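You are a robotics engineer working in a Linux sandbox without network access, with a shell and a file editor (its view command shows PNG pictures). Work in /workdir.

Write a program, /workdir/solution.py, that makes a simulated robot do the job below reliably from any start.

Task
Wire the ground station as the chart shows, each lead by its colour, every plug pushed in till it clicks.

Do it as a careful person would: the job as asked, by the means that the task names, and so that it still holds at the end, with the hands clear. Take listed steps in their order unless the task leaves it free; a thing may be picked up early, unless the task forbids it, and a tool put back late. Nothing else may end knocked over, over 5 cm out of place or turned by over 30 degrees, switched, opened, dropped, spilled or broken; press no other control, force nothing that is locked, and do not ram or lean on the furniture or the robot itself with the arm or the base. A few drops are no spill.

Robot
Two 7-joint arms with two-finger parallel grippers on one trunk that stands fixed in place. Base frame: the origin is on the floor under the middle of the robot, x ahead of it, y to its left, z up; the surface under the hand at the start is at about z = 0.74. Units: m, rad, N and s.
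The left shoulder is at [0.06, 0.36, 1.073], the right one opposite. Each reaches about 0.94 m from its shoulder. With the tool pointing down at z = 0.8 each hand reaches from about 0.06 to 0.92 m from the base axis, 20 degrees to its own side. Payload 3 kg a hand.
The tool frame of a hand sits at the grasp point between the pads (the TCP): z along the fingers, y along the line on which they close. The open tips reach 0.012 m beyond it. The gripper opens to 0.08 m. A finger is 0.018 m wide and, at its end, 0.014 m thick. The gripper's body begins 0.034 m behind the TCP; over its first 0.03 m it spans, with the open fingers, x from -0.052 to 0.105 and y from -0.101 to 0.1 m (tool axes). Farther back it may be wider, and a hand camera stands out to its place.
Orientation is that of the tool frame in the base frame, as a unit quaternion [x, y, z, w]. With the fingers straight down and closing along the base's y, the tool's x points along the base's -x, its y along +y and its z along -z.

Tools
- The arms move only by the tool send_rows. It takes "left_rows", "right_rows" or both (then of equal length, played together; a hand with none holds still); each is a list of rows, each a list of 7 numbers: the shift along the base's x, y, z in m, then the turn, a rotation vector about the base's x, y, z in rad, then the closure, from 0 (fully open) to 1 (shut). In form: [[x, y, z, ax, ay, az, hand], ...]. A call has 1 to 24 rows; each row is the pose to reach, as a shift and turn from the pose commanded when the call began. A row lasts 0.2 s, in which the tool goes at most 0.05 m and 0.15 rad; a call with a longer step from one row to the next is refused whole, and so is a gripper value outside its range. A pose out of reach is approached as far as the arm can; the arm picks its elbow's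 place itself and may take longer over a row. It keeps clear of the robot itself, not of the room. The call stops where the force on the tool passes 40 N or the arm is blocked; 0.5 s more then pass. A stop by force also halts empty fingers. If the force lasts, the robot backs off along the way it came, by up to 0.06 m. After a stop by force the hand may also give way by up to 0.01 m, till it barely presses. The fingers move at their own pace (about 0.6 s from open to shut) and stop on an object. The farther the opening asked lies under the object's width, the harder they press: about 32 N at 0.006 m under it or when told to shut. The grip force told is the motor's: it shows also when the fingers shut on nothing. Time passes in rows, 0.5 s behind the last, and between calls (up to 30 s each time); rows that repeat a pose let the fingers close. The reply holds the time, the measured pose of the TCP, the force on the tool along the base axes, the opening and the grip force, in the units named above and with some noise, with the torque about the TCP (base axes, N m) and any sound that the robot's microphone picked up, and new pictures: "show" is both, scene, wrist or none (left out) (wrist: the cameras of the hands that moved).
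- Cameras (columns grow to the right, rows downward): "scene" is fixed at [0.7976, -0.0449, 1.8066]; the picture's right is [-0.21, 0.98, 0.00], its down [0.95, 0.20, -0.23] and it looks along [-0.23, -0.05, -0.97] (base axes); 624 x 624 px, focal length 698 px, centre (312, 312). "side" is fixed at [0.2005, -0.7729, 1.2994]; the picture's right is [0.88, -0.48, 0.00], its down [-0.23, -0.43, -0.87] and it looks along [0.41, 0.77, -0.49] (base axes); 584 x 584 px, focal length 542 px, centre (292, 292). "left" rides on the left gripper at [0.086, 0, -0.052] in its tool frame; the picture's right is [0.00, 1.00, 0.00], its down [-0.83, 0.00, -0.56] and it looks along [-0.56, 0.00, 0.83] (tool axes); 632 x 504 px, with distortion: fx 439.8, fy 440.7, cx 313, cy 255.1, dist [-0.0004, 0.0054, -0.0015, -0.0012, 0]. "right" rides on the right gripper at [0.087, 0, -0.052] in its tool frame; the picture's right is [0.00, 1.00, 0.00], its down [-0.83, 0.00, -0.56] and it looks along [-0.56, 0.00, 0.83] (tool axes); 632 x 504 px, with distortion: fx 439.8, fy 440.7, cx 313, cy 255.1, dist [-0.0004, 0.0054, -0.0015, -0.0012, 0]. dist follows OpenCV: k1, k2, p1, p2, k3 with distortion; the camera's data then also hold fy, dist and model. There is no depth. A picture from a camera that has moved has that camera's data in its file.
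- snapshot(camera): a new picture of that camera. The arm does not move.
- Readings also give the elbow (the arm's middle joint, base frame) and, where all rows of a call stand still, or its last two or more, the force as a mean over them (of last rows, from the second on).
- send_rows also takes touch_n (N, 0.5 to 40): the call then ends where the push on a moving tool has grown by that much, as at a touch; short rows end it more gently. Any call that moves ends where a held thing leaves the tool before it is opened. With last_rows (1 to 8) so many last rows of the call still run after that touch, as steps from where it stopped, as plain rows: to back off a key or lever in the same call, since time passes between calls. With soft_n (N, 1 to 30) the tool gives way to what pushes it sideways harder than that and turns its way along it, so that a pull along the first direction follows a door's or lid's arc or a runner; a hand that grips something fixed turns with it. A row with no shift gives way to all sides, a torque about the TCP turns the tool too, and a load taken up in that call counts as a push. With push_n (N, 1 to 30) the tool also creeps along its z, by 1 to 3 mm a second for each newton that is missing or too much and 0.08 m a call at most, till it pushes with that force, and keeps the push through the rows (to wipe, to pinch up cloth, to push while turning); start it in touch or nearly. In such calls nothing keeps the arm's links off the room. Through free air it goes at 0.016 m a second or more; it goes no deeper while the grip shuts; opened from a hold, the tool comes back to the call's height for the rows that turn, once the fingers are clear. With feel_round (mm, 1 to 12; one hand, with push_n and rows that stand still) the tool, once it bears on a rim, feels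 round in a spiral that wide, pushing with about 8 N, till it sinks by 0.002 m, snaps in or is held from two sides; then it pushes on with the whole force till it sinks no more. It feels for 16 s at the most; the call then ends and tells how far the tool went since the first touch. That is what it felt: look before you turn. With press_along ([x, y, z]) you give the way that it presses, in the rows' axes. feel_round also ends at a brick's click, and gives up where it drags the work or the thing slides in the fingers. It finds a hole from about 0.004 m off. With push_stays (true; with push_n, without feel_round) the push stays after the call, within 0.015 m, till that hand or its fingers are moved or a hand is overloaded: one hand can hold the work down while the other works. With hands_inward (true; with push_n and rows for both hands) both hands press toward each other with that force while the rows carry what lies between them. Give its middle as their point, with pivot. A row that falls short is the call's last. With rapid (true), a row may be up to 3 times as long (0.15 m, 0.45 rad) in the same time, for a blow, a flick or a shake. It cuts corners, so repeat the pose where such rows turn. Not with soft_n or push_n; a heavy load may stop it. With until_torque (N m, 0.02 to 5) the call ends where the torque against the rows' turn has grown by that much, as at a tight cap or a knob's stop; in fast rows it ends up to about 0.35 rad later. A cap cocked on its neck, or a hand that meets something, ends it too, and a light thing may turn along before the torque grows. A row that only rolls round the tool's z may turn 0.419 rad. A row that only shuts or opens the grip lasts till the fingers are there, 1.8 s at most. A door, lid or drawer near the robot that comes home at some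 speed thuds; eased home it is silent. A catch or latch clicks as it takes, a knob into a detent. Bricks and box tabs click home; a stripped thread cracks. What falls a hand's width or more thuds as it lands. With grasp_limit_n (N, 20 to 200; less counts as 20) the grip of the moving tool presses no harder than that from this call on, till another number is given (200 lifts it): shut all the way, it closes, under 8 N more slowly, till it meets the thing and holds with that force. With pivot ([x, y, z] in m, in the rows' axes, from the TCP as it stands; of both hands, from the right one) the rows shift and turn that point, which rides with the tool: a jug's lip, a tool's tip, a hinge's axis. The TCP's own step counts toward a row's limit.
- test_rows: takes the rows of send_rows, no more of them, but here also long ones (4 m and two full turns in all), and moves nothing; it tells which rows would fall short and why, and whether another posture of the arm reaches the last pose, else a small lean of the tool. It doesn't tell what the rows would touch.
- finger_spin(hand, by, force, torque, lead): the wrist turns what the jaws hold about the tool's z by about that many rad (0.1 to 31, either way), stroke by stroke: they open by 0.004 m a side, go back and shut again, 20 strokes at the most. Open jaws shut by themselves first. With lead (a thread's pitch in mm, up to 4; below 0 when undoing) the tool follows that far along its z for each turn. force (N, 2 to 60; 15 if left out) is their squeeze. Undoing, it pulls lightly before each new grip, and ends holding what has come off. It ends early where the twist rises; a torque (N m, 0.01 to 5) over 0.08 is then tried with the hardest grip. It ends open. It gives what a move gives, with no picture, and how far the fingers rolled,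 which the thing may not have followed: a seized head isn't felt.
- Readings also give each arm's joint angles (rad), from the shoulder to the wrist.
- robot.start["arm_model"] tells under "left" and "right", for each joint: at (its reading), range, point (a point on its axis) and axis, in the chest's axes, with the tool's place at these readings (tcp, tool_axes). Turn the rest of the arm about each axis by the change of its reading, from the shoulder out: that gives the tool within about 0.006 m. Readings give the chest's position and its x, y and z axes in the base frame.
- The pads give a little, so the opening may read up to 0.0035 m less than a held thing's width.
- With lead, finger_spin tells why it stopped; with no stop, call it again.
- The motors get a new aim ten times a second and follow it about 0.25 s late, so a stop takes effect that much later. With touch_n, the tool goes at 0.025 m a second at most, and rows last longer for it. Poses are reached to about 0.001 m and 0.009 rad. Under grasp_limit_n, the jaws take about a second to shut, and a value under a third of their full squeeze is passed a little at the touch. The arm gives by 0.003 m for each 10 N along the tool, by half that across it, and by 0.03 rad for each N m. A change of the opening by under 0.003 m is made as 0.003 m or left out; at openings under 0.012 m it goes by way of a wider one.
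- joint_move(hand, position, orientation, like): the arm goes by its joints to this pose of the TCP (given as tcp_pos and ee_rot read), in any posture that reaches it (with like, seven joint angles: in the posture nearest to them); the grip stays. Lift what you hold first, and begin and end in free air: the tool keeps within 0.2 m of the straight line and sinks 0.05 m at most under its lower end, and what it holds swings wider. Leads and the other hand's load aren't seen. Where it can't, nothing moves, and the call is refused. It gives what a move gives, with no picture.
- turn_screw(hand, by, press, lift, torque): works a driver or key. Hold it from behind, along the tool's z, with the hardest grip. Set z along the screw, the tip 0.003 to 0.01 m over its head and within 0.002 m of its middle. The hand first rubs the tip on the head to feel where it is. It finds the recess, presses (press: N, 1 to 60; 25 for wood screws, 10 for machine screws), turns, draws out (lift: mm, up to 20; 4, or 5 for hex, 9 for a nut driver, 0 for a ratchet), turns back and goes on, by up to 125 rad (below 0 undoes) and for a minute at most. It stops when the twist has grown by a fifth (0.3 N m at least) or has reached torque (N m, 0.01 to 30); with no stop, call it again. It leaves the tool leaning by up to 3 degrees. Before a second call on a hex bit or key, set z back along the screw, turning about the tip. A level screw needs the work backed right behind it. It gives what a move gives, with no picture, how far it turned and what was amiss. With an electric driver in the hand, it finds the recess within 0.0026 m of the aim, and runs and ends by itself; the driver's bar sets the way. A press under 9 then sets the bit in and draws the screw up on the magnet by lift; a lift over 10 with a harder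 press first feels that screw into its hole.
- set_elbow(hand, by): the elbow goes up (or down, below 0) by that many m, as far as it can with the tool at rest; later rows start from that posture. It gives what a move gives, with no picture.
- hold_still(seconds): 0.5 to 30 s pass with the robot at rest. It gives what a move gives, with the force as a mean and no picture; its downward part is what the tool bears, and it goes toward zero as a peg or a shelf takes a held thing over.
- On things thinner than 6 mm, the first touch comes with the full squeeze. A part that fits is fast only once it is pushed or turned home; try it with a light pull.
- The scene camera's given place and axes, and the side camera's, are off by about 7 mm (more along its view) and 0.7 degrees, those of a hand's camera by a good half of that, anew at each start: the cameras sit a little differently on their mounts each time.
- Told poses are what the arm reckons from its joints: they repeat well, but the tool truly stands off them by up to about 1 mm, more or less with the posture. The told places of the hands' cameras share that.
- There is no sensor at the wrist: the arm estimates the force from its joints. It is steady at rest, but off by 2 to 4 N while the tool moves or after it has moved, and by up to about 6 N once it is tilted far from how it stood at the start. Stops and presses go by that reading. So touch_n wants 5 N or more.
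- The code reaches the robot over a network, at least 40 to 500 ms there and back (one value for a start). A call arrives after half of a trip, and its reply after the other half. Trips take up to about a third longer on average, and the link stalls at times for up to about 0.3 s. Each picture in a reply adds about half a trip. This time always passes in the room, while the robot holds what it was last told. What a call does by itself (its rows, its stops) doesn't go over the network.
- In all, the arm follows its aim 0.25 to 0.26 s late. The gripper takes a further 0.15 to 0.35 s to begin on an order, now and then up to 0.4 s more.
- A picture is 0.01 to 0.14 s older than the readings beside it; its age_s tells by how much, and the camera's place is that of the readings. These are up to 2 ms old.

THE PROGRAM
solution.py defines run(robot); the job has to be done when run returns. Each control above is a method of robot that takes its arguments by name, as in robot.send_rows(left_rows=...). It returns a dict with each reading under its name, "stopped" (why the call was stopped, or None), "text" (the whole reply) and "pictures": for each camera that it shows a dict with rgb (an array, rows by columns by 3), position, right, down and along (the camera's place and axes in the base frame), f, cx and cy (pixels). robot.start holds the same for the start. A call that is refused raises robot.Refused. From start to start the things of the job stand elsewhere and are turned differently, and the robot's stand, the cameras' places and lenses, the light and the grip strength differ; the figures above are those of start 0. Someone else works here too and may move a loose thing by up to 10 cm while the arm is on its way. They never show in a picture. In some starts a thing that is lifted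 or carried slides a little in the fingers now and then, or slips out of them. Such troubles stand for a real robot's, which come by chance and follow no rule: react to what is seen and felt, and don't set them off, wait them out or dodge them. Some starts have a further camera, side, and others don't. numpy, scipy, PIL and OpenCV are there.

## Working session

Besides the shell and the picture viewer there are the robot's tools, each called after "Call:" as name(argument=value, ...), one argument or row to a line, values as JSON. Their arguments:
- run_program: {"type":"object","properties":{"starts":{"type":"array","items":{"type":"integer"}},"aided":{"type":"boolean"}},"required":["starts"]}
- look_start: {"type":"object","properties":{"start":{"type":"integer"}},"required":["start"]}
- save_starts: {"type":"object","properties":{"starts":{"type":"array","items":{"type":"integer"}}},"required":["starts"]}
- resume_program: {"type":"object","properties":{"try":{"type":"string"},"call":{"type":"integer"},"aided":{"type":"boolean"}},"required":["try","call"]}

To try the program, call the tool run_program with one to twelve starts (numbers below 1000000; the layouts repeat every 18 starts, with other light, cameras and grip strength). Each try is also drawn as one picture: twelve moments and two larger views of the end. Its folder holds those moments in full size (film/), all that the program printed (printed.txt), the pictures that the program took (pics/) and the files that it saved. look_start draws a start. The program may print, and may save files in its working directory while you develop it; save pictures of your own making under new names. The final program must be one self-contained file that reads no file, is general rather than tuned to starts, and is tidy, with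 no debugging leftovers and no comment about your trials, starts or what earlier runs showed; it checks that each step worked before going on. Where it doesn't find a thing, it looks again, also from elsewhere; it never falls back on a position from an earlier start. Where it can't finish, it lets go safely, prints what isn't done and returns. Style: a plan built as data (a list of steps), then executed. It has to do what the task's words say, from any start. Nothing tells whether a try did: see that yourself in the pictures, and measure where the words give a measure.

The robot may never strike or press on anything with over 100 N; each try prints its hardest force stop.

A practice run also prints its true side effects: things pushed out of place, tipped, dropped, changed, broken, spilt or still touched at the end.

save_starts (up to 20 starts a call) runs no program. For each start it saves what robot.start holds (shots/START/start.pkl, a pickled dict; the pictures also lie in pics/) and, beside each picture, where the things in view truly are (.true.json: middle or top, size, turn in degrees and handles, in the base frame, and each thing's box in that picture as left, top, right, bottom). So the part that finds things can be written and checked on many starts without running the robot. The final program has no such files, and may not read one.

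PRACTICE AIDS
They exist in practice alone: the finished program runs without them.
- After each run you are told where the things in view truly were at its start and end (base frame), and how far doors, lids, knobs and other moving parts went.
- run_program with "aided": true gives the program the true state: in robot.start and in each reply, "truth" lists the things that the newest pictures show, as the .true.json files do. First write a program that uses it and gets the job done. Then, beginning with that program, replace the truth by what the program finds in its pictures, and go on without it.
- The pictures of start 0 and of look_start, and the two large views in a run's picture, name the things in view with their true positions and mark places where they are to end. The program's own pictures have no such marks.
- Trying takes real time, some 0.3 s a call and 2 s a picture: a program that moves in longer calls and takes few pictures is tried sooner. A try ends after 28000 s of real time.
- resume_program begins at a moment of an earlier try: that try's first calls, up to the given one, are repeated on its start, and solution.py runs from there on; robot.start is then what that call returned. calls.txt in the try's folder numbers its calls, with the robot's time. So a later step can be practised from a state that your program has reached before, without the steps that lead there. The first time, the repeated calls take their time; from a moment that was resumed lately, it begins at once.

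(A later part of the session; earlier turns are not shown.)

```bash
cd /workdir && diff -ru src_v8 src -x __pycache__ | head -400
```

```text
diff -ru -x __pycache__ src_v8/a_base.py src/a_base.py
--- src_v8/a_base.py	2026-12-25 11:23:12.050001426 +0000
+++ src/a_base.py	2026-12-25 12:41:31.435675220 +0000
@@ -19,6 +19,7 @@
 import cv2
 import numpy as np
 from scipy.optimize import least_squares, minimize
+from scipy.sparse.csgraph import dijkstra
 from scipy.spatial import cKDTree, distance_matrix
 from scipy.spatial.transform import Rotation
 
diff -ru -x __pycache__ src_v8/dev.py src/dev.py
--- src_v8/dev.py	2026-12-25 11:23:12.049832025 +0000
+++ src/dev.py	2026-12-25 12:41:31.438256736 +0000
@@ -68,7 +68,7 @@
     finally:
         _pickle.dump(r.log, open("log.pkl", "wb")); _pickle.dump(_events, open("events.pkl", "wb"))
         _b.print(f"real {_time.time()-t:.0f}s cpu {_time.process_time():.0f}s;", lines[-1][:200] if lines else "", "| robot", r.log[-1][2].get("time_s"))
-_TRACED = "wire lay_aside press survey choose_grip look_closely take free_spot shift carry measure_held put_back push_home inspect".split()
+_TRACED = "draw_out wire lay_aside press survey choose_grip look_closely take free_spot shift carry measure_held put_back push_home inspect".split()
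 _fit = fit_raised_plug
 def fit_raised_plug(view, colour, guess, spread):
     p, s = _fit(view, colour, guess, spread)
diff -ru -x __pycache__ src_v8/e_leads.py src/e_leads.py
--- src_v8/e_leads.py	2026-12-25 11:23:12.049782295 +0000
+++ src/e_leads.py	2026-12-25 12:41:31.436187431 +0000
@@ -197,6 +197,23 @@
                   for sight in self.sights]
         return np.unique(np.round(self.station.to_local(np.vstack(points))[:, :2] / 0.006), axis=0) * 0.006
 
+    def stand_ins(self, colour, spot, far_end):
+        """Poses from which a cable can be followed as from a plug, where it runs alone and flat on the table.
+
+        They face the end of the lead that lies at a spot (u, v), or its far end, and begin nearest to that end.
+        """
+        course = self.course(colour)
+        if not len(course):
+            return
+        gaps = distance_matrix(course, course)
+        run = dijkstra(gaps * (1 + (gaps / 0.02) ** 2), indices=cKDTree(course).query(spot)[1]) * (1 - 2 * far_end)
+        for near in gaps[np.argsort(run)[::4]] < 0.02:
+            middle = course[near].mean(axis=0)
+            width, length = np.linalg.eigvalsh((course[near] - middle).T @ (course[near] - middle))
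+            if near.sum() > 4 and width < 0.12 * length:
+                u, v = -run[near] @ (course[near] - middle)
+                yield moved(self.station.pose(*middle, PLUG_HALF_WIDTH, np.arctan2(v, u)), -BOOT_END)
+
     def crossings(self, upper, lower):
         """The places where one lead lies on another, as (u, v)."""
         return [self.station.to_local(sight.view.on_level(pixel, self.station.origin[2] + 0.005))[:2]
diff -ru -x __pycache__ src_v8/p_job.py src/p_job.py
--- src_v8/p_job.py	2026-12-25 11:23:12.049916276 +0000
+++ src/p_job.py	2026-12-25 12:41:31.437383284 +0000
@@ -200,32 +200,31 @@
         if not wary:
             arms.move({hand: [self.above(hand, arms.pose[hand], 0.14)]}, speed=0.12, rest=0)
 
+    def seize(self, grip):
+        """Try a grip. Gives it as it was made, or lets go, bears the miss in mind and gives None."""
+        if made := self.take(grip):
+            self.misses = 0
+        else:
+            self.failed_grips.append(grip.pose)
+            self.let_go(grip.hand, grip.opening)
+        return made
+
     def fetch(self, socket, to_seat):
         """Look for a socket's plug and take hold of its lead. Gives the grip and the test for other leads, or None."""
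         colour = self.wiring[socket]
         scene = self.survey([colour])
-        if socket not in self.plugs:
-            raise Trouble(f"no loose {colour} plug was found")
-        plug = self.plugs[socket]
-        grip, _ = self.choose_grip(scene, socket, plug, HANDS, to_seat)
-        hand = grip.hand if grip else max(HANDS, key=lambda hand: SIDE[hand] * plug[1])
         self.misses += 1
-        scene, close = self.look_closely(scene, colour, plug, hand)
-        if close is not None:
-            grip, taken = self.choose_grip(scene, socket, close, [hand], to_seat)
-        elif self.misses > 2:
-            # A plug that can't be made out where it lies is drawn out by its cable.
-            grip, taken = self.choose_grip(scene, socket, plug, [hand], least_offset=0.06)
-        else:
-            return None
-        if not grip:
-            return None
-        if not (made := self.take(grip)):
-            self.failed_grips.append(grip.pose)
-            self.let_go(hand, grip.opening)
-            return None
-        self.misses = 0
-        return made, taken
+        if socket in self.plugs:
+            plug = self.plugs[socket]
+            grip, _ = self.choose_grip(scene, socket, plug, HANDS, to_seat)
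+            hand = grip.hand if grip else max(HANDS, key=lambda hand: SIDE[hand] * plug[1])
+            closer, close = self.look_closely(scene, colour, plug, hand)
+            grip, taken = (None, None) if close is None else self.choose_grip(closer, socket, close, [hand], to_seat)
+            if grip:
+                return (made, taken) if (made := self.seize(grip)) else None
+        if self.misses > 2:
+            self.draw_out(scene, socket)
+        return None
 
     # ---- moving a plug to where it can be taken
 
@@ -307,6 +306,18 @@
                 break
         raise Trouble(f"the {self.wiring[socket]} plug couldn't be laid aside")
 
+    def draw_out(self, scene, socket):
+        """Draw a lead along by its cable, for when its plug can't be found or taken where it lies."""
+        unseen = socket not in self.plugs
+        spot = (-0.06, self.mate[socket].v) if unseen else self.layout.spots[socket][:2]
+        for plug in scene.stand_ins(self.wiring[socket], spot, far_end=unseen):
+            grip, taken = self.choose_grip(scene, socket, plug, HANDS, least_offset=0.06)
+            if grip:
+                stopped = self.approach(grip.hand, self.above(grip.hand, grip.entry, 0.12))
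+                if not stopped and (made := self.seize(grip)):
+                    self.shift(socket, made, taken, closeness(scene.station.to_local(place(plug, [-0.08, 0, 0]))[:2]))
+                return
+
     def hand_over(self, socket, grip, taken, costs):
         """Lay a held plug where a hand can take it by its body and bring it to its socket."""
         reach = np.minimum(*[self.reach[hand] + self.can_seat(hand, socket) for hand in HANDS])
Only in src: scramble.py
diff -ru -x __pycache__ src_v8/z_main.py src/z_main.py
--- src_v8/z_main.py	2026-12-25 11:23:12.049969486 +0000
+++ src/z_main.py	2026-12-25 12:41:31.438127165 +0000
@@ -45,6 +45,9 @@
         if not execute(job, step):
             failures[purpose(step)] += 1
             plan = [LOOK] if failures[purpose(step)] <= MOST_FAILURES else []
+        elif step.action == "wire":
+            # With one more plug in, the leads lie differently, so what has failed is worth trying again.
+            failures.clear()
         elif step == LOOK:
             # Leads move one another, so the rest of the plan is made anew from each look at the table.
             plan = make_plan(job, failures)
```

```bash
cd /workdir && cat src/p_job.py src/z_main.py
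```

```text
# ---------------------------------------------------------------- the job

class Job:
    """The robot at the station, with what it has learnt and done so far."""

    CLEAR_HEIGHT = 0.080    # of the tool, with a held plug above the ones that are in
    STAND_OFF = 0.045       # of a plug from its seat, where it is measured in the fingers
    PUSHES = (24.0, 27.0, 30.0)

    def __init__(self, robot):
        self.arms = Arms(robot)
        self.station, self.reach = {}, {}
        self.wiring, self.mate = {}, {}
        self.filled, self.firm = set(), set()
        self.plugs, self.layout = {}, None
        self.laid_aside = Counter()
        self.failed_grips = []
        self.shifts = self.misses = 0

    # ---- getting to know the station

    def look_both(self, poses):
        """Both hands' views from these poses. High over the table, the arms' postures are put in order as well."""
        paths = {hand: [poses[hand]] for hand in HANDS}
        self.arms.move(paths, look=True)
        if any([self.arms.unwind(hand, poses[hand]) for hand in HANDS if poses[hand][2] > TABLE_Z + 0.35]):
            self.arms.move(paths, look=True)
        return {hand: self.arms.view(hand) for hand in HANDS}

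    def mirrored(self, u, v, w, yaw=0, pitch=0, shift=0.0):
        """A pose for each hand, on its own side of the station; angles in degrees."""
        return {hand: self.station[hand].pose(u, shift + v * SIDE[hand], w, deg(yaw) * SIDE[hand], deg(pitch))
                for hand in HANDS}

    def locate_station(self):
        for x, y, pitch in ((0.50, 0.20, -3), (0.45, 0.17, 12), (0.45, 0.28, -15), (0.55, 0.30, 10)):
            views = self.look_both({hand: np.array([x, y * SIDE[hand], 1.08, 0, deg(pitch)]) for hand in HANDS})
            if station := find_station(list(views.values())):
                self.station = {hand: station for hand in HANDS}
                return
        raise Trouble("the station wasn't found")

    def calibrate_cameras(self):
        views, fits = [], dict.fromkeys(HANDS)
        for places in (((-0.12, 0.16, 0.30, 0, 28), (-0.10, 0.16, 0.17, -28, 18), (-0.10, 0.17, 0.17, 28, 18),
                        (-0.07, 0.20, 0.14, 0, 10)),
                       ((-0.08, 0.17, 0.14, 0, 10, -0.09), (-0.08, 0.17, 0.14, 0, 10, 0.09))):
            views += [self.look_both(self.mirrored(*where)) for where in places]
            fits = {hand: fits[hand] or calibrate([pair[hand] for pair in views], self.station[hand]) for hand in HANDS}
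            if all(fits.values()):
                for hand in HANDS:
                    self.arms.mount[hand], self.station[hand] = fits[hand]
                    self.reach[hand] = parking_strain(self.station[hand], hand)
                return
        raise Trouble("the sockets weren't seen well enough")

    def study_chart(self):
        views = []
        for where in ((-0.12, 0.16, 0.31, 0, 34), (-0.10, 0.18, 0.28, -15, 38), (-0.08, 0.16, 0.30, 0, 36, 0.08),
                      (-0.08, 0.16, 0.30, 0, 36, -0.08)):
            views += self.look_both(self.mirrored(*where)).values()
            if wiring := read_chart(views, self.station["left"]):
                self.wiring, self.mate = wiring, mates(wiring)
                return
        raise Trouble("the chart couldn't be read")

    # ---- finding a plug

    def sight(self, view):
        return Sight(view, self.station[view.hand], self.filled)

    def survey(self, needed):
        """Look at the table from above and find the loose plugs.

        It is looked at from more places while a needed colour's plugs are missing, and after each miss of a plug.
        """
        empty = [socket for socket in SOCKETS if socket not in self.filled]
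        sights, self.plugs = [], {}
        for hand in HANDS:
            self.arms.set_opening(hand, GRIP_OPENING)
        for where in ((-0.165, 0.21, 0.36, 0, -22), (-0.06, 0.38, 0.30, 0, -10), (-0.13, 0.19, 0.24, 0, -18, 0.12),
                      (-0.13, 0.19, 0.24, 0, -18, -0.12)):
            sights += [self.sight(view) for view in self.look_both(self.mirrored(*where)).values()]
            scene, complete = Scene(sights, self.station["left"]), True
            for socket in empty:
                wanted = 1 + (self.mate[socket] in empty)
                found = [plug for plug, _ in scene.plugs(self.wiring[socket])[:wanted]]
                complete &= len(found) == wanted or self.wiring[socket] not in needed
                if found:
                    self.plugs[socket] = self.plug_for(socket, found)
            if complete and len(sights) > 2 * self.misses:
                break
        self.layout = Layout(scene, self.plugs, self.wiring)
        return scene

    def plug_for(self, socket, plugs):
        """Of a lead's loose plugs, the one that goes to this socket without crossing the other."""
        left = np.cross(UP, heading(self.station["left"].yaw) + 0.5 * sum(heading(plug[3]) for plug in plugs))
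        return max(plugs, key=lambda plug: plug[:3] @ left * (socket.v - self.mate[socket].v))

    def look_closely(self, scene, colour, plug, hand):
        """The scene with a close view of a plug added, and the plug in that view or None."""
        station, boxes = self.station[hand], obstacles(self.filled)
        middle = place(plug, [-0.012, 0, 0])
        poses = [moved(np.array([*middle[:2], station.origin[2] + height, yaw, deg(3)]), -0.013)
                 for turn in deg([0, 180, 30, -30, 150, -150, 60, -60, 90, -90]) for height in (0.085, 0.125, 0.165)
                 for yaw in [turn_for(hand, plug[3] + turn)]]
        pose = next((pose for pose in poses if strain(hand, pose) < np.inf and clearance(station, boxes, pose) > 0.008),
                    self.arms.pose[hand])
        if self.approach(hand, pose, look=True):
            return scene, None
        sight = self.sight(self.arms.view(hand))
        found = [found for found, _ in sight.plugs(colour)]
        propped = (fit_plug(sight, colour, flat, PROPPED)[0] for flat in found)
        near = (near for near in itertools.chain(found, propped) if np.linalg.norm(near[:2] - plug[:2]) < 0.012)
        return Scene([sight, *scene.sights], station), next(near, None)

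    def approach(self, hand, pose, look=False):
        """Bring a hand to a pose from above while the other gets out of its way; tell why that was stopped."""
        idle = HANDS[hand == "left"]
        over = raised(pose, max(self.station[hand].origin[2] + 0.18 - pose[2], 0))
        return self.arms.move({hand: [over, pose], idle: [PARKED[idle]]}, look=look)

    # ---- taking hold and letting go

    def can_seat(self, hand, socket, pitch=deg(3)):
        """The cost of a hand's reaching a socket; infinite if it can't."""
        return strain(hand, seat(self.station[hand], socket) + [0, 0, 0.009, 0, pitch])

    def choose_grip(self, scene, socket, plug, hands, to_seat=False, least_offset=0.0):
        """The best grip on a plug or its tail for these hands (or None), and the test for other leads around it."""
        colour, boxes = self.wiring[socket], obstacles(self.filled)
        tail = scene.tail(colour, plug)
        taken = scene.clutter(colour, plug, tail)
        plug = np.array([*plug[:4], 0.0])
        neighbours = [other for other in self.plugs.values() if np.linalg.norm(other[:2] - plug[:2]) > 0.011]
        options = []
        for hand in hands:
            for cost, offset, pose, opening, facing in grip_poses(self.station[hand], plug, tail):
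                pose[3] = turn_for(hand, pose[3])
                seating = self.can_seat(hand, socket, pose[4]) if facing and to_seat else np.inf
                cost += strain(hand, pose) + 0.15 * abs(pose[3]) + min(seating, 2.0 + self.shifts)
                cost += 30 * max(-0.15 - SIDE[hand] * plug[1], 0)
                cost += sum(3 * np.exp(-np.linalg.norm((pose - failed) / [0.02, 0.02, 0.01, 1, 1]))
                            for failed in self.failed_grips)
                if cost < np.inf and offset > least_offset:
                    options.append(Grip(cost, hand, plug, offset, pose, pose, opening, seating < np.inf, False))
        best = None
        for grip in sorted(options, key=lambda grip: grip.cost):
            station = self.station[grip.hand]
            if best and grip.cost >= best.cost:
                break
            if straddles(grip, neighbours):
                grip = grip._replace(cost=grip.cost + 4)
            for extra, entry in crowding(taken, station, grip):
                if ((not best or grip.cost + extra < best.cost)
                        and all(clearance(station, boxes, pose) > 0.003 for pose in (grip.pose, entry))):
                    best = grip._replace(cost=grip.cost + extra, entry=entry, crowded=extra > 0.5)
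        return best, taken

    def above(self, hand, pose, height):
        """A pose brought to this height over the table."""
        return np.array([*pose[:2], self.station[hand].origin[2] + height, *pose[3:]])

    def take(self, grip):
        """Come down with shut fingers, part them over a grip and take hold. Gives the grip as it was made, or None."""
        arms, hand = self.arms, grip.hand
        arms.set_opening(hand, 0.0)
        over = self.above(hand, grip.entry, self.CLEAR_HEIGHT)
        if arms.move({hand: [raised(over, max(arms.pose[hand][2] - over[2], 0)), over]}, speed=0.1):
            return None
        hover = raised(grip.pose, grip.entry[2] - grip.pose[2])
        if not arms.feel(hand, [grip.entry, hover]):
            arms.feel(hand, [raised(hover, arms.pose[hand][2] + 0.003 - hover[2])])
        arms.grip(hand, grip.opening)
        arms.feel(hand, [raised(grip.pose, height) for height in np.linspace(0.004, 0, 5)], limit=7)
        pose = arms.pose[hand]
        if np.linalg.norm((pose - grip.pose)[:2]) > 0.003 or pose[2] - grip.plug[2] > FINGER_TIP + 0.0025:
            return None
        arms.grip(hand, 0.0)
        return grip._replace(pose=pose) if self.holds(grip) else None

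    def holds(self, grip):
        low, high = (0.0095, 0.0132) if grip.offset < PLUG_HALF_LENGTH else (0.001, 0.005)
        return low < self.arms.opening(grip.hand) < high

    def let_go(self, hand, opening=GRIP_OPENING, wary=True):
        """Open the fingers and rise. If wary, feel for a cable that hangs on a finger, and give way to it."""
        arms = self.arms
        arms.grip(hand, opening)
        for limit in (8, 9, 11, 14):
            if arms.feel(hand, [self.above(hand, arms.pose[hand], 0.22 if wary else self.CLEAR_HEIGHT)], limit):
                break
            pull = arms.force(hand) * [1, 1, 0]
            goal = arms.pose[hand] + [*(0.03 * pull / max(np.linalg.norm(pull), 3)), 0, 0]
            if clearance(self.station[hand], obstacles(self.filled), goal) > 0.005:
                arms.feel(hand, [goal], limit)
        if not wary:
            arms.move({hand: [self.above(hand, arms.pose[hand], 0.14)]}, speed=0.12, rest=0)

    def seize(self, grip):
        """Try a grip. Gives it as it was made, or lets go, bears the miss in mind and gives None."""
        if made := self.take(grip):
            self.misses = 0
        else:
            self.failed_grips.append(grip.pose)
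            self.let_go(grip.hand, grip.opening)
        return made

    def fetch(self, socket, to_seat):
        """Look for a socket's plug and take hold of its lead. Gives the grip and the test for other leads, or None."""
        colour = self.wiring[socket]
        scene = self.survey([colour])
        self.misses += 1
        if socket in self.plugs:
            plug = self.plugs[socket]
            grip, _ = self.choose_grip(scene, socket, plug, HANDS, to_seat)
            hand = grip.hand if grip else max(HANDS, key=lambda hand: SIDE[hand] * plug[1])
            closer, close = self.look_closely(scene, colour, plug, hand)
            grip, taken = (None, None) if close is None else self.choose_grip(closer, socket, close, [hand], to_seat)
            if grip:
                return (made, taken) if (made := self.seize(grip)) else None
        if self.misses > 2:
            self.draw_out(scene, socket)
        return None

    # ---- moving a plug to where it can be taken

    def room_behind(self, socket, grip, behind):
        """How far a held cable can be drawn back before the hand meets a lead that is in and lies across it."""
        ways = [self.station[grip.hand].to_base([*crossing, 0]) - grip.pose[:3] for end in self.filled
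                for crossing in self.layout.stacked.get((self.wiring[end], self.wiring[socket]), [])]
        return min((way @ behind - 0.02 for way in ways if way @ behind > abs(way @ np.cross(UP, behind))),
                   default=np.inf)

    def free_spot(self, socket, grip, taken, costs):
        """The hand pose that lays a held plug at a parking spot with room, given a cost for each spot."""
        hand, plug, station, boxes = grip.hand, grip.plug, self.station[grip.hand], obstacles(self.filled)
        # A plug that is held far from its body, or lies under another cable, can only be drawn straight back.
        axis = np.linspace(place(plug, [PLUG_HALF_LENGTH, 0, 0]), [*grip.pose[:2], plug[2]], 60)
        covered = grip.offset > PLUG_HALF_LENGTH and taken(axis + grid([0], [0], [0.002, 0.008, 0.014])[:, None]).any()
        rigid = grip.offset < 0.06 and not covered
        behind = (axis[-1] - axis[0]) / np.linalg.norm(axis[-1] - axis[0])
        turns = wrap(station.yaw + deg(np.array([-20, 0, 20])) - plug[3]) if rigid else [0.0]
        room = np.inf if grip.offset < PLUG_HALF_LENGTH else self.room_behind(socket, grip, behind)
        options = []
        for turn, (spot, cost) in itertools.product(turns, zip(PARKING[:, :2], costs)):
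            goal = np.array([*station.to_base([*spot, PLUG_HALF_WIDTH]), plug[3] + turn, 0.0])
            pose = grip.pose + [0, 0, 0, turn, 0]
            pose[:2] = goal[:2] + Frame(np.zeros(3), turn).to_base(grip.pose[:3] - plug[:3])[:2]
            pose[2] = min(pose[2], station.origin[2] + 0.02)
            way = goal[:3] - plug[:3]
            cost += strain(hand, pose) + 0.5 * abs(turn) + 60 * max(0.03 - np.linalg.norm(way), 0)
            cost += 200 * max(way @ behind - room, 0)
            if not rigid:
                cost += 60 * (abs(way @ np.cross(UP, behind)) + max(0.04 + 0.03 * covered - way @ behind, 0))
            if self.mate[socket] in self.filled:
                anchor = place(seat(station, self.mate[socket]), [BOOT_END, 0, 0])
                cost += 100 * max(np.linalg.norm(place(goal, [BOOT_END, 0, 0]) - anchor) - 0.33, 0)
            options.append((cost, pose, goal))
        best = (np.inf, grip.pose)
        around = grid(np.linspace(-0.03, 0.03, 16), np.linspace(-0.036, 0.036, 25), [-0.002])
        for cost, pose, goal in sorted(options, key=lambda option: option[0]):
            if cost >= best[0]:
                break
            cost += 30 * taken(place(goal, around)).mean()
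            regrip = np.array([*goal[:2], goal[2] + 0.009, wrap(goal[3]), deg(3)])
            if (cost < best[0] and min(clearance(station, boxes, pose), clearance(station, boxes, regrip)) > 0.008
                    and all(clearance(station, boxes, passed) > 0.002
                            for passed in self.arms.spread(hand, self.shift_path(hand, pose), 0.15))):
                best = (cost, pose)
        return best[1]

    def shift_path(self, hand, goal):
        """Waypoints that lift a held lead a little, draw it away from the station and bring it over a goal."""
        start, back = self.arms.pose[hand], -heading(self.station[hand].yaw)
        way = (goal - start)[:3]
        up = raised(start, max(way[2] + 0.018, 0))
        height = max(up[2] - goal[2], min(0.25 * abs(way @ np.cross(UP, back)), 0.05))
        turning = up + [*(max(way @ back, 0) * back), 0, 0]
        return [up, turning, raised(turning, goal[2] + height - up[2]), raised(goal, height)]

    def shift(self, socket, grip, taken, costs):
        """Draw a held plug out from where it lies, lay it down in the open and let go; tell whether it got there."""
        arms, hand = self.arms, grip.hand
        self.shifts += 1
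        goal = self.free_spot(socket, grip, taken, costs)
        arrived = arms.feel(hand, self.shift_path(hand, goal)) and self.holds(grip)
        # It is let go a little over the table, so that no cable gets pinched under it.
        sinking = arms.pose[hand][2] - goal[2] - (0.005 if arrived else 0.018)
        if sinking > 0.002:
            arms.feel(hand, [raised(arms.pose[hand], -sinking)], limit=7)
        self.let_go(hand, grip.opening, wary=bool(self.filled))
        return arrived

    def lay_aside(self, socket, goal):
        """Move a plug to a goal on the table, or as near to it as there is room."""
        self.shifts = 0
        self.laid_aside[socket] += 1
        for _ in range(3):
            if hold := self.fetch(socket, to_seat=False):
                if self.shift(socket, *hold, closeness(goal) + np.minimum(*self.reach.values())):
                    return
                break
        raise Trouble(f"the {self.wiring[socket]} plug couldn't be laid aside")

    def draw_out(self, scene, socket):
        """Draw a lead along by its cable, for when its plug can't be found or taken where it lies."""
        unseen = socket not in self.plugs
        spot = (-0.06, self.mate[socket].v) if unseen else self.layout.spots[socket][:2]
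        for plug in scene.stand_ins(self.wiring[socket], spot, far_end=unseen):
            grip, taken = self.choose_grip(scene, socket, plug, HANDS, least_offset=0.06)
            if grip:
                stopped = self.approach(grip.hand, self.above(grip.hand, grip.entry, 0.12))
                if not stopped and (made := self.seize(grip)):
                    self.shift(socket, made, taken, closeness(scene.station.to_local(place(plug, [-0.08, 0, 0]))[:2]))
                return

    def hand_over(self, socket, grip, taken, costs):
        """Lay a held plug where a hand can take it by its body and bring it to its socket."""
        reach = np.minimum(*[self.reach[hand] + self.can_seat(hand, socket) for hand in HANDS])
        self.shift(socket, grip, taken, costs + reach)

    def stages(self):
        """The work that is left as the leads last lay: sockets to wire, and plugs to lay aside before them."""
        reach = np.minimum(*self.reach.values())
        moving = {socket: reach + 0.8 + 2 * self.laid_aside[socket] ** 2 for socket in SOCKETS}
        clasps = [(socket, goal) for socket, goal in self.layout.clasps() if self.laid_aside[socket] < 2]
        return [((), [clasps]), *self.layout.stages(self.filled, moving)]

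    # ---- seating a plug

    def ready_pose(self, socket, grip):
        """The hand pose that holds a plug in front of its socket."""
        goal = seat(self.station[grip.hand], socket, self.STAND_OFF)
        return hand_pose_for(grip.pose, held_plug(grip, grip.pose), goal)

    def carry(self, socket, grip):
        """Bring a held plug from the table to the front of its socket; tell whether it got there."""
        hand, station = grip.hand, self.station[grip.hand]
        ready = self.ready_pose(socket, grip)
        up = self.above(hand, self.arms.pose[hand], self.CLEAR_HEIGHT)
        back = up - [*(max(station.to_local(up[:3])[0] + 0.06, 0) * heading(station.yaw)), 0, 0]
        return (self.arms.feel(hand, [up, back, self.above(hand, ready, self.CLEAR_HEIGHT), ready], look=True)
                and self.holds(grip))

    def measure_held(self, socket, grip):
        """The hand pose that takes the plug home as it now sits in the fingers, or None if there is none."""
        arms, hand, station = self.arms, grip.hand, self.station[grip.hand]
        pose = arms.reading(hand, station.yaw)
        plug, seen = fit_raised_plug(arms.view(hand), self.wiring[socket], held_plug(grip, pose), HELD)
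        home = hand_pose_for(pose, plug, seat(station, socket))
        fits = seen > WELL_SEEN and abs(plug[4]) < deg(25) and strain(hand, moved(home, -0.005)) < np.inf
        return home if fits and clearance(station, obstacles(self.filled), home) > 0 else None

    def push_home(self, socket, grip):
        """Push a plug that is held in front of its socket in, till it clicks; then let go. Tell whether it did."""
        arms, hand = self.arms, grip.hand
        way, pin = heading(self.station[hand].yaw), PIN_LENGTH[socket.kind]
        for push in self.PUSHES:
            home = self.measure_held(socket, grip) if self.holds(grip) else None
            if home is None:
                break
            ready = moved(home, -self.STAND_OFF)
            arms.feel(hand, [moved(home, -pin - 0.017), moved(home, -pin - 0.005)])
            arms.move({hand: [arms.pose[hand]]}, rest=3, push_n=push, feel_round=4, press_along=way.tolist())
            if arms.heard_click():
                self.filled.add(socket)
                self.let_go(hand, wary=grip.crowded)
                return True
            arms.feel(hand, [moved(arms.pose[hand], -0.02), ready], limit=25, look=True)
        return False

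    def put_back(self, socket, grip, taken):
        """Lay down a plug that didn't go in, if it is still held, and let go."""
        if self.holds(grip):
            pose = np.array([*self.arms.pose[grip.hand][:2], grip.pose[2], self.arms.pose[grip.hand][3], grip.pose[4]])
            goal = (-0.18, self.station[grip.hand].to_local(pose[:3])[1])
            self.hand_over(socket, grip._replace(pose=pose, plug=held_plug(grip, pose)), taken, closeness(goal) / 4)
        else:
            self.let_go(grip.hand)

    def wire(self, socket):
        """Bring the plug that the chart asks for into a socket."""
        self.shifts = 0
        self.firm.clear()
        for _ in range(6):
            if not (hold := self.fetch(socket, to_seat=True)):
                continue
            if not hold[0].direct:
                self.hand_over(socket, *hold, self.layout.handing_over(socket, self.filled))
            elif self.carry(socket, hold[0]) and self.push_home(socket, hold[0]):
                return
            else:
                self.put_back(socket, *hold)
        raise Trouble(f"the {self.wiring[socket]} plug didn't go into {socket.name}")

    # ---- making sure

    def press(self, socket):
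        """Take a plug in its socket and push it once more, since a tug at its cable can draw it out a little."""
        arms, hand = self.arms, min(HANDS, key=lambda hand: self.can_seat(hand, socket))
        plug = seat(self.station[hand], socket)
        pose = raised(moved(plug, -0.005), 0.0085) + [0, 0, 0, 0, deg(3)]
        grip = Grip(0.0, hand, plug, 0.005, pose, raised(pose, 0.012), GRIP_OPENING, True, False)
        if self.approach(hand, self.above(hand, pose, 0.12)):
            raise Trouble(f"{socket.name} couldn't be reached")
        if self.take(grip):
            # The push is eased off before the fingers open, or the hand would spring forward.
            for push in (self.PUSHES[0], 2.0):
                arms.move({hand: [arms.pose[hand]]}, rest=9, push_n=push, press_along=heading(plug[3]).tolist())
            self.firm.add(socket)
        elif arms.opening(hand) < PLUG_HALF_WIDTH:
            self.filled.discard(socket)
        self.let_go(hand, wary=False)
        if socket not in self.firm:
            raise Trouble(f"no plug could be taken in {socket.name}")

    def inspect(self):
        """Look down on every socket, to see that its plug has the chart's colour and is home."""
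        self.arms.move({hand: [pose] for hand, pose in self.mirrored(-0.08, 0.2, 0.22).items()})
        for groups in ((SOCKETS[:3], SOCKETS[5:8]), (SOCKETS[3:5], SOCKETS[8:])):
            middles = [np.mean([socket.v for socket in group]) for group in groups]
            views = self.look_both({hand: self.station[hand].pose(-0.02, middle, 0.17, 0, deg(-10))
                                    for hand, middle in zip(HANDS, middles)})
            for hand, group in zip(HANDS, groups):
                for socket in group:
                    home = seat(self.station[hand], socket)
                    plug, seen = fit_raised_plug(views[hand], self.wiring[socket], home, SEATED)
                    if seen > WELL_SEEN and -0.004 < (home - plug)[:3] @ heading(home[3]) < 0.0012:
                        self.filled.add(socket)
                    else:
                        self.firm.discard(socket)
        self.arms.move({hand: [raised(self.arms.pose[hand], 0.05)] for hand in HANDS})
        if len(self.firm) < len(SOCKETS):
            raise Trouble("not every plug is home")

    def withdraw(self):
        """Open both hands and take them up and out of the way."""
        paths = {}
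        for hand in HANDS:
            self.arms.grip(hand, max(self.arms.opening(hand), GRIP_OPENING))
            paths[hand] = [raised(self.arms.pose[hand], max(TABLE_Z + 0.2 - self.arms.pose[hand][2], 0)), PARKED[hand]]
        if self.arms.move(paths):
            raise Trouble("the hands didn't get all the way back")


# ---------------------------------------------------------------- the plan

Step = namedtuple("Step", "action arguments", defaults=[()])
SETTING_UP = (Step("locate_station"), Step("calibrate_cameras"), Step("study_chart"))
LOOK = Step("survey", (COLOURS,))
MOST_STEPS, MOST_FAILURES = 120, 3


def purpose(step):
    return step.action, step.arguments[:1]


def make_plan(job, failures):
    """The steps that fill every empty socket, from how the leads last lay, with the looks that check the work."""
    def worth_trying(steps):
        return [step for step in steps if failures[purpose(step)] < MOST_FAILURES]

    groups = []
    for sockets, leads in job.stages():
        groups += [worth_trying(Step("lay_aside", move) for move in moves) for moves in leads]
        groups.append(worth_trying(Step("wire", (socket,)) for socket in sockets))
    presses = worth_trying(Step("press", (socket,)) for socket in SOCKETS if socket in job.filled - job.firm)
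    return [*(step for group in groups if group for step in (*group, LOOK)), *presses, Step("inspect")]


def execute(job, step):
    """Carry out a step; tell whether it worked."""
    try:
        getattr(job, step.action)(*step.arguments)
    except (Trouble, job.arms.robot.Refused) as trouble:
        print(f"Step {step.action} failed: {trouble}")
        return False
    return True


def run(robot):
    job, failures = Job(robot), Counter()
    plan = [LOOK] if all(execute(job, step) for step in SETTING_UP) else []
    for _ in range(MOST_STEPS):
        if not plan:
            break
        step = plan.pop(0)
        if not execute(job, step):
            failures[purpose(step)] += 1
            plan = [LOOK] if failures[purpose(step)] <= MOST_FAILURES else []
        elif step.action == "wire":
            # With one more plug in, the leads lie differently, so what has failed is worth trying again.
            failures.clear()
        elif step == LOOK:
            # Leads move one another, so the rest of the plan is made anew from each look at the table.
            plan = make_plan(job, failures)
    execute(job, Step("withdraw"))
    for state, sockets in (("Not wired", set(SOCKETS) - job.filled), ("Not surely home", job.filled - job.firm)):
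        if sockets:
            print(f"{state}: {', '.join(socket.name for socket in SOCKETS if socket in sockets)}")
    if len(job.firm) == len(SOCKETS):
        print("All plugs are in.")
```

```bash
cd /workdir && cat src/a_base.py src/g_grips.py src/m_arms.py
```

```text
"""Wire the ground station as its chart shows.

The hand cameras are calibrated on the fingers and the sockets, and the chart is
read. From it and from how the leads lie, a list of steps is made: plugs that are
in the way are laid aside, and each plug is found, taken from above, measured in
the fingers and pushed in till it clicks. Last, every plug is pressed once more
and looked at in its socket.

Units are m, rad, N and s. A hand pose is (x, y, z, yaw, pitch): at yaw and
pitch 0 the fingers point down, and a pitch above 0 swings them forward.
Station coordinates run into the units (u), to the left (v) and up from the
table (w), from the middle of the row of sockets.
"""
import functools
import itertools
from collections import Counter, namedtuple
from dataclasses import dataclass

import cv2
import numpy as np
from scipy.optimize import least_squares, minimize
from scipy.sparse.csgraph import dijkstra
from scipy.spatial import cKDTree, distance_matrix
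from scipy.spatial.transform import Rotation

HANDS = ("left", "right")
SIDE = {"left": 1.0, "right": -1.0}
TABLE_Z = 0.74
OPEN = 0.08
UP = np.array([0.0, 0.0, 1.0])
deg = np.radians

# The station: each unit with its colour, its ends in v and its sockets, from left to right.
Unit = namedtuple("Unit", "name colour left right sockets")
Socket = namedtuple("Socket", "name v kind")
UNITS = (
    Unit("RECEIVER", "blue", 0.2915, 0.1780, (("DC IN", 0.2625, "barrel"), ("OUT", 0.2105, "jack"))),
    Unit("RECORDER", "dark", 0.1655, 0.0075,
         (("IN", 0.1385, "jack"), ("DC IN", 0.0865, "barrel"), ("OUT", 0.0345, "jack"))),
    Unit("POWER", "orange", -0.0040, -0.1665,
         (("12 V", -0.0335, "barrel"), ("5 V", -0.0855, "barrel"), ("9 V", -0.1375, "barrel"))),
    Unit("MONITOR", "dark", -0.1795, -0.2935, (("IN", -0.2105, "jack"), ("DC IN", -0.2625, "barrel"))),
)
SOCKETS = tuple(Socket(f"{unit.name} {name}", v, kind) for unit in UNITS for name, v, kind in unit.sockets)
SOCKET_HEIGHT = 0.042
UNIT_HEIGHT, UNIT_DEPTH = 0.078, 0.080
BOARD_HEIGHT = 0.020
# The part of the table where leads may lie, as (lowest, highest) corners in u and v.
TABLE = np.array([[-0.340, -0.590], [0.120, 0.590]])
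# What stands in a hand's way, as (lowest, highest) corners: the board, the units, the aerials and the screen.
STATION_BOXES = np.array([[[-0.002, -0.323, 0.0], [0.120, 0.323, BOARD_HEIGHT]],
                          [[0.0, -0.294, 0.0], [UNIT_DEPTH, 0.292, UNIT_HEIGHT]],
                          [[0.044, 0.188, 0.0], [0.078, 0.282, 0.152]],
                          [[0.052, -0.294, 0.0], [0.085, -0.179, 0.155]]])

# The leads' colours, each with its hue and the span around it in degrees; white is told by its brightness.
HUES = {"red": (358, 14), "yellow": (48, 11), "green": (132, 40), "blue": (226, 26)}
COLOURS = (*HUES, "white")
# A plug, from the middle of its square body: pin ahead, boot and cable behind.
PLUG_HALF_LENGTH, PLUG_HALF_WIDTH, BOOT_END = 0.014, 0.006, -0.024
PIN_LENGTH = {"barrel": 0.010, "jack": 0.014}
CABLE_RADIUS = 0.0019


class Trouble(Exception):
    """Something that a step needs can't be found or done."""


def heading(yaw):
    return np.array([np.cos(yaw), np.sin(yaw), 0.0])


def wrap(angle):
    return (angle + np.pi) % (2 * np.pi) - np.pi


def tool_axes(yaw, pitch):
    """The tool frame's axes, as columns in the base frame."""
    return Rotation.from_euler("ZY", [yaw, np.pi - pitch]).as_matrix()


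def grid(*axes):
    """All points with these coordinates, as rows."""
    return np.stack(np.meshgrid(*axes, indexing="ij"), -1).reshape(-1, len(axes))


def box_skin(low, high, spacing=0.006):
    """Points all over a box's surface."""
    points = grid(*[np.linspace(a, b, int(np.ceil((b - a) / spacing)) + 1) for a, b in zip(low, high)])
    return points[(np.isclose(points, low) | np.isclose(points, high)).any(axis=1)]


@dataclass
class Frame:
    """A level frame: its origin in the base frame and its turn about the vertical."""
    origin: np.ndarray
    yaw: float

    @property
    def axes(self):
        c, s = np.cos(self.yaw), np.sin(self.yaw)
        return np.array([[c, -s, 0.0], [s, c, 0.0], [0.0, 0.0, 1.0]])

    def to_base(self, points):
        return np.asarray(points) @ self.axes.T + self.origin

    def to_local(self, points):
        return (np.asarray(points) - self.origin) @ self.axes

    def pose(self, u, v, w, yaw=0.0, pitch=0.0):
        return np.array([*self.to_base([u, v, w]), self.yaw + yaw, pitch])


# ---------------------------------------------------------------- reach, room and grips

# The hand in its tool frame: the nearly shut fingers and their roots, the body, the flange and the camera.
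HAND_SKIN = np.vstack([box_skin([-0.009, -0.030, -0.008], [0.009, 0.030, 0.012]),
                       box_skin([-0.011, -0.046, -0.036], [0.011, 0.046, -0.016]),
                       box_skin([-0.022, -0.101, -0.050], [0.022, 0.101, -0.035]),
                       box_skin([-0.032, -0.104, -0.100], [0.032, 0.104, -0.050]),
                       box_skin([-0.052, -0.045, -0.130], [0.045, 0.045, -0.043], 0.009),
                       box_skin([0.062, -0.022, -0.085], [0.106, 0.022, -0.034])])
FINGER_TIP = 0.012
GRIP_OPENING = 0.024
SHOULDERS = {hand: np.array([0.06, 0.36 * SIDE[hand], 1.073]) for hand in HANDS}
LONGEST_STRETCH, TIGHTEST_FOLD = 0.70, 0.32
PARKED = {hand: np.array([0.42, 0.50 * SIDE[hand], 1.10, 0.0, deg(-10)]) for hand in HANDS}

# `offset` is how far behind the middle of the plug's body the lead is held. The shut fingers come down at `entry`,
# which lies beside `pose` where a raised cable has to be pushed away first. A direct grip can go on to the socket.
Grip = namedtuple("Grip", "cost hand plug offset pose entry opening direct crowded")


def turn_for(hand, yaw):
    """The same heading, as the yaw that suits a hand's wrist."""
    return wrap(yaw + SIDE[hand] * deg(30)) - SIDE[hand] * deg(30)


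def strain(hand, pose):
    """A cost for how far a pose stretches or folds the arm; infinite if it is out of reach."""
    wrist = pose[:3] - 0.207 * tool_axes(*pose[3:])[:, 2] - SHOULDERS[hand]
    radius, outward = np.hypot(*wrist[:2]), SIDE[hand] * pose[1]
    stretch = np.hypot(radius - 0.088, wrist[2])
    twist = SIDE[hand] * (pose[3] - np.arctan2(wrist[1], wrist[0]))
    if stretch > LONGEST_STRETCH or not deg(-195) < twist < deg(97) or outward < -0.22:
        return np.inf
    return 3 * max(stretch - 0.6, 0) + 40 * max(TIGHTEST_FOLD - radius, 0) + max(0.1 - outward, 0)


def parking_strain(station, hand):
    """The strain of taking a plug that lies at each parking spot."""
    return np.array([strain(hand, station.pose(u, v, 0.015, 0, deg(3))) for u, v, _ in PARKING])


def clearance(station, boxes, pose):
    """The gap between the hand and the nearest of these boxes."""
    points = station.to_local(HAND_SKIN @ tool_axes(*pose[3:]).T + pose[:3])
    points = points[points[:, 0] > boxes[:, 0, 0].min() - 0.01, None]
    return np.maximum(boxes[:, 0] - points, points - boxes[:, 1]).max(axis=2).min(initial=0.01)


def obstacles(filled):
    """The station's boxes, with those of the plugs in these sockets and of their cables' stiff beginnings."""
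    return np.array([*STATION_BOXES, *[[[-length, socket.v - half, 0.0], [0.0, socket.v + half, SOCKET_HEIGHT + half]]
                                       for socket in filled for length, half in ((0.040, 0.006), (0.056, 0.002))]])


def seat(station, socket, depth=0.0):
    """A plug's pose on a socket's axis: home, or this far short of that."""
    return station.pose(-PLUG_HALF_LENGTH - depth, socket.v, SOCKET_HEIGHT)


def raised(pose, height):
    return pose + [0, 0, height, 0, 0]


def moved(pose, forward, left=0.0):
    """A pose shifted along and across its own heading."""
    return pose + [*(forward * heading(pose[3]) + left * heading(pose[3] + np.pi / 2)), 0, 0]


def grip_poses(station, plug, tail):
    """Ways to take a lead by a plug or its tail, as (cost, offset, hand pose, opening, whether it faces the pin)."""
    floor = station.origin[2]
    on_body = max(floor, plug[2] - PLUG_HALF_WIDTH - 0.004), ((0.0025, 0.0), (0.0055, 0.3)), (0, 18, -18), GRIP_OPENING
    on_tail = floor, ((0.0008, 0.0),), (0, 18, -18, 36, -36), 0.016
    places = [(cost, offset, moved(plug, -offset), *on_body)
              for offset, cost in ((0.002, 0), (0.007, 0.2), (0.012, 0.6))]
    places += [(2.6 + 0.08 * index, 0.032 + 0.008 * index, tail[index], *on_tail) for index in range(1, len(tail) - 1)]
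    for cost, offset, spot, level, heights, skews, opening in places:
        for (tip, tip_cost), skew, pitch, flip in itertools.product(heights, deg(skews), deg([3, 11]), (0, np.pi)):
            z = level + tip + FINGER_TIP * np.cos(pitch) + 0.009 * np.sin(pitch)
            pose = np.array([*spot[:2], z, wrap(spot[3] + skew + flip), pitch])
            yield (cost + tip_cost + 2.3 * (abs(skew) + pitch), offset, pose, opening + 0.016 * abs(np.tan(skew)),
                   offset < PLUG_HALF_LENGTH and not flip)


def straddles(grip, plugs):
    """Whether one of these plugs would be under or between the open fingers."""
    body = grid(np.linspace(-0.020, PLUG_HALF_LENGTH, 8), [-0.005, 0.005], [0.0])
    room = [0.010, grip.opening / 2 + 0.015, np.inf]
    return any((np.abs(Frame(grip.pose[:3], grip.pose[3]).to_local(place(plug, body))) < room).all(axis=1).any()
               for plug in plugs)


def crowding(taken, station, grip):
    """Poses to come down at, each with a cost for other cables that would get between the fingers or under them."""
    floor, half = station.origin[2], grip.opening / 2
    tip = grip.pose[2] - FINGER_TIP - floor
    hover = max(grip.plug[2] - floor, PLUG_HALF_WIDTH) + 0.0095 if grip.offset < 0.045 else 0.009
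    along = np.linspace(-0.011, 0.011, 8)

    def share(at, across, heights):
        points = Frame(np.array([*at[:2], floor]), at[3]).to_base(grid(along, across, heights))
        return taken(points.reshape(-1, len(heights), 3)).any(axis=1).mean()

    between = np.linspace(-half - 0.001, half + 0.001, 10)
    under = np.outer([-1, 1], half + np.linspace(0.002, 0.015, 5)).ravel()
    low = (30 * share(grip.pose, between, [tip + 0.003, hover - 0.002])
           + (40 if tip < 0.004 else 6) * share(grip.pose, under, [max(tip + 0.002, 0.0028)]))
    for aside in (0.0, 0.010, -0.010, 0.020, -0.020, 0.028, -0.028):
        entry = raised(moved(grip.pose, 0, aside), hover - tip)
        high = 20 * share(entry, np.linspace(-0.016, 0.016, 12), np.arange(hover + 0.002, 0.046, 0.004))
        yield low + high + 25 * abs(aside), entry


def held_plug(grip, pose):
    """Where a plug that was taken by its body is, with the hand at this pose, if it hasn't slipped."""
    hand = np.array([*pose[:4], pose[4] - grip.pose[4] + grip.plug[4]])
    return np.array([*place(hand, [grip.offset, 0, grip.plug[2] - grip.pose[2]]), *hand[3:]])


def hand_pose_for(pose, plug, goal):
    """The hand pose that brings a held plug to a level goal. A slight tilt stays, with the pin's tip on line."""
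    turned = pose + [0, 0, 0, wrap(goal[3] - pose[3]), -np.sign(plug[4]) * max(abs(plug[4]) - deg(1), 0)]
    tip = [PLUG_HALF_LENGTH + 0.012, 0, 0]
    held = (place(plug, tip) - pose[:3]) @ tool_axes(*pose[3:])
    turned[:3] = place(goal, tip) - tool_axes(*turned[3:]) @ held
    return turned


# ---------------------------------------------------------------- arms

class Arms:
    """Moves the two hands along paths of poses and keeps the newest readings."""

    ROW_TIME, ROW_TURN, CALL_ROWS = 0.2, 0.11, 24

    def __init__(self, robot):
        self.robot = robot
        self.reply = robot.start
        self.mount = {hand: np.zeros(6) for hand in HANDS}
        self.closure = {hand: 1 - min(self.opening(hand), OPEN) / OPEN for hand in HANDS}
        self.pose = {hand: np.zeros(5) for hand in HANDS}
        self.aim = {}
        for hand in HANDS:
            self.adopt_reading(hand, 0.0)

    def tcp(self, hand):
        return np.asarray(self.reply[f"{hand}_tcp_pos"], float)

    def axes(self, hand):
        return Rotation.from_quat(self.reply[f"{hand}_ee_rot"]).as_matrix()

    def force(self, hand):
        return np.asarray(self.reply[f"{hand}_force"], float)

    def opening(self, hand):
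        return self.reply[f"{hand}_width"]

    def heard_click(self):
        return any(sound in str(self.reply.get("heard")) for sound in ("snap", "click"))

    def view(self, hand):
        if hand not in self.reply.get("pictures", {}):
            self.reply = {**self.reply, "pictures": self.robot.snapshot(camera=hand)["pictures"]}
        return View(self.reply, hand, self.mount[hand])

    def reading(self, hand, near_yaw):
        """The measured pose, with its yaw in the turn nearest to the one given."""
        axes = self.axes(hand)
        yaw = near_yaw + wrap(np.arctan2(-axes[0, 1], axes[1, 1]) - near_yaw)
        return np.array([*self.tcp(hand), yaw, np.arctan2(axes[:, 2] @ heading(yaw), -axes[2, 2])])

    def adopt_reading(self, hand, near_yaw):
        self.pose[hand] = self.reading(hand, near_yaw)
        self.aim[hand] = self.axes(hand)

    def send(self, poses, **options):
        """Play one call of poses for each hand named; tell why it was stopped, if it was."""
        for hand, path in poses.items():
            options[f"{hand}_rows"] = [
                [*map(float, pose[:3] - self.pose[hand][:3]),
                 *map(float, Rotation.from_matrix(tool_axes(*pose[3:]) @ self.aim[hand].T).as_rotvec()),
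                 float(self.closure[hand])] for pose in path]
        self.reply = self.robot.send_rows(**options)
        # Rows count from the commanded pose. Where the hand isn't there, the reading is the better guess of it.
        for hand, path in poses.items():
            goal, axes = path[-1], tool_axes(*path[-1][3:])
            if (self.reply["stopped"] or np.linalg.norm(self.tcp(hand) - goal[:3]) > 0.0014
                    or Rotation.from_matrix(self.axes(hand) @ axes.T).magnitude() > 0.015):
                self.adopt_reading(hand, (self.pose[hand][3] + goal[3]) / 2)
            else:
                self.pose[hand], self.aim[hand] = goal.copy(), axes
        return self.reply["stopped"]

    def spread(self, hand, waypoints, speed):
        """The poses, one a row, that lead a hand through the waypoints."""
        poses, last = [], self.pose[hand]
        for goal in waypoints:
            change = goal - last
            count = int(np.ceil(max(np.linalg.norm(change[:3]) / (speed * self.ROW_TIME),
                                    np.linalg.norm(change[3:]) / self.ROW_TURN, 1e-6)))
            poses += [last + change * (i + 1) / count for i in range(count)]
            last = goal
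        return poses

    def move(self, paths, speed=0.2, look=False, rest=1, **options):
        """Lead each hand named through its waypoints; tell why that was stopped, if it was."""
        poses = {hand: self.spread(hand, waypoints, speed) for hand, waypoints in paths.items()}
        count = max(map(len, poses.values())) + rest
        poses = {hand: path + [path[-1]] * (count - len(path)) for hand, path in poses.items()}
        for first in range(0, count, self.CALL_ROWS):
            show = {"show": "wrist"} if look and first + self.CALL_ROWS >= count else {}
            stopped = self.send({hand: path[first:first + self.CALL_ROWS] for hand, path in poses.items()},
                                **show, **options)
            for hand, path in poses.items():
                miss = self.pose[hand] - path[:first + self.CALL_ROWS][-1]
                if np.linalg.norm(miss[:3]) > 0.008 or np.linalg.norm(miss[3:]) > 0.03:
                    stopped = stopped or "the hand fell short"
            if stopped:
                return stopped
        return None

    def feel(self, hand, waypoints, limit=10, look=False):
        """Lead a hand slowly through waypoints till it meets that force; tell whether it got through."""
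        return not self.move({hand: waypoints}, speed=0.06, look=look, touch_n=limit)

    def unwind(self, hand, pose):
        """Bring an arm that has wound itself up to a pose in free air, in its first posture; tell whether it had."""
        if np.abs(self.reply[f"{hand}_joint angles"])[[2, 4]].max() < 0.9:
            return False
        try:
            self.reply = self.robot.joint_move(
                hand=hand, position=pose[:3].tolist(), like=list(self.robot.start[f"{hand}_joint angles"]),
                orientation=Rotation.from_matrix(tool_axes(*pose[3:])).as_quat().tolist())
        except self.robot.Refused:
            return False
        self.adopt_reading(hand, pose[3])
        return True

    def set_opening(self, hand, opening):
        """Set the opening that the fingers go to during the next move."""
        self.closure[hand] = 1 - min(opening, OPEN) / OPEN

    def grip(self, hand, opening):
        """Bring the fingers to an opening, with the hand at rest."""
        self.set_opening(hand, opening)
        self.move({hand: [self.pose[hand]]}, rest=2)
```

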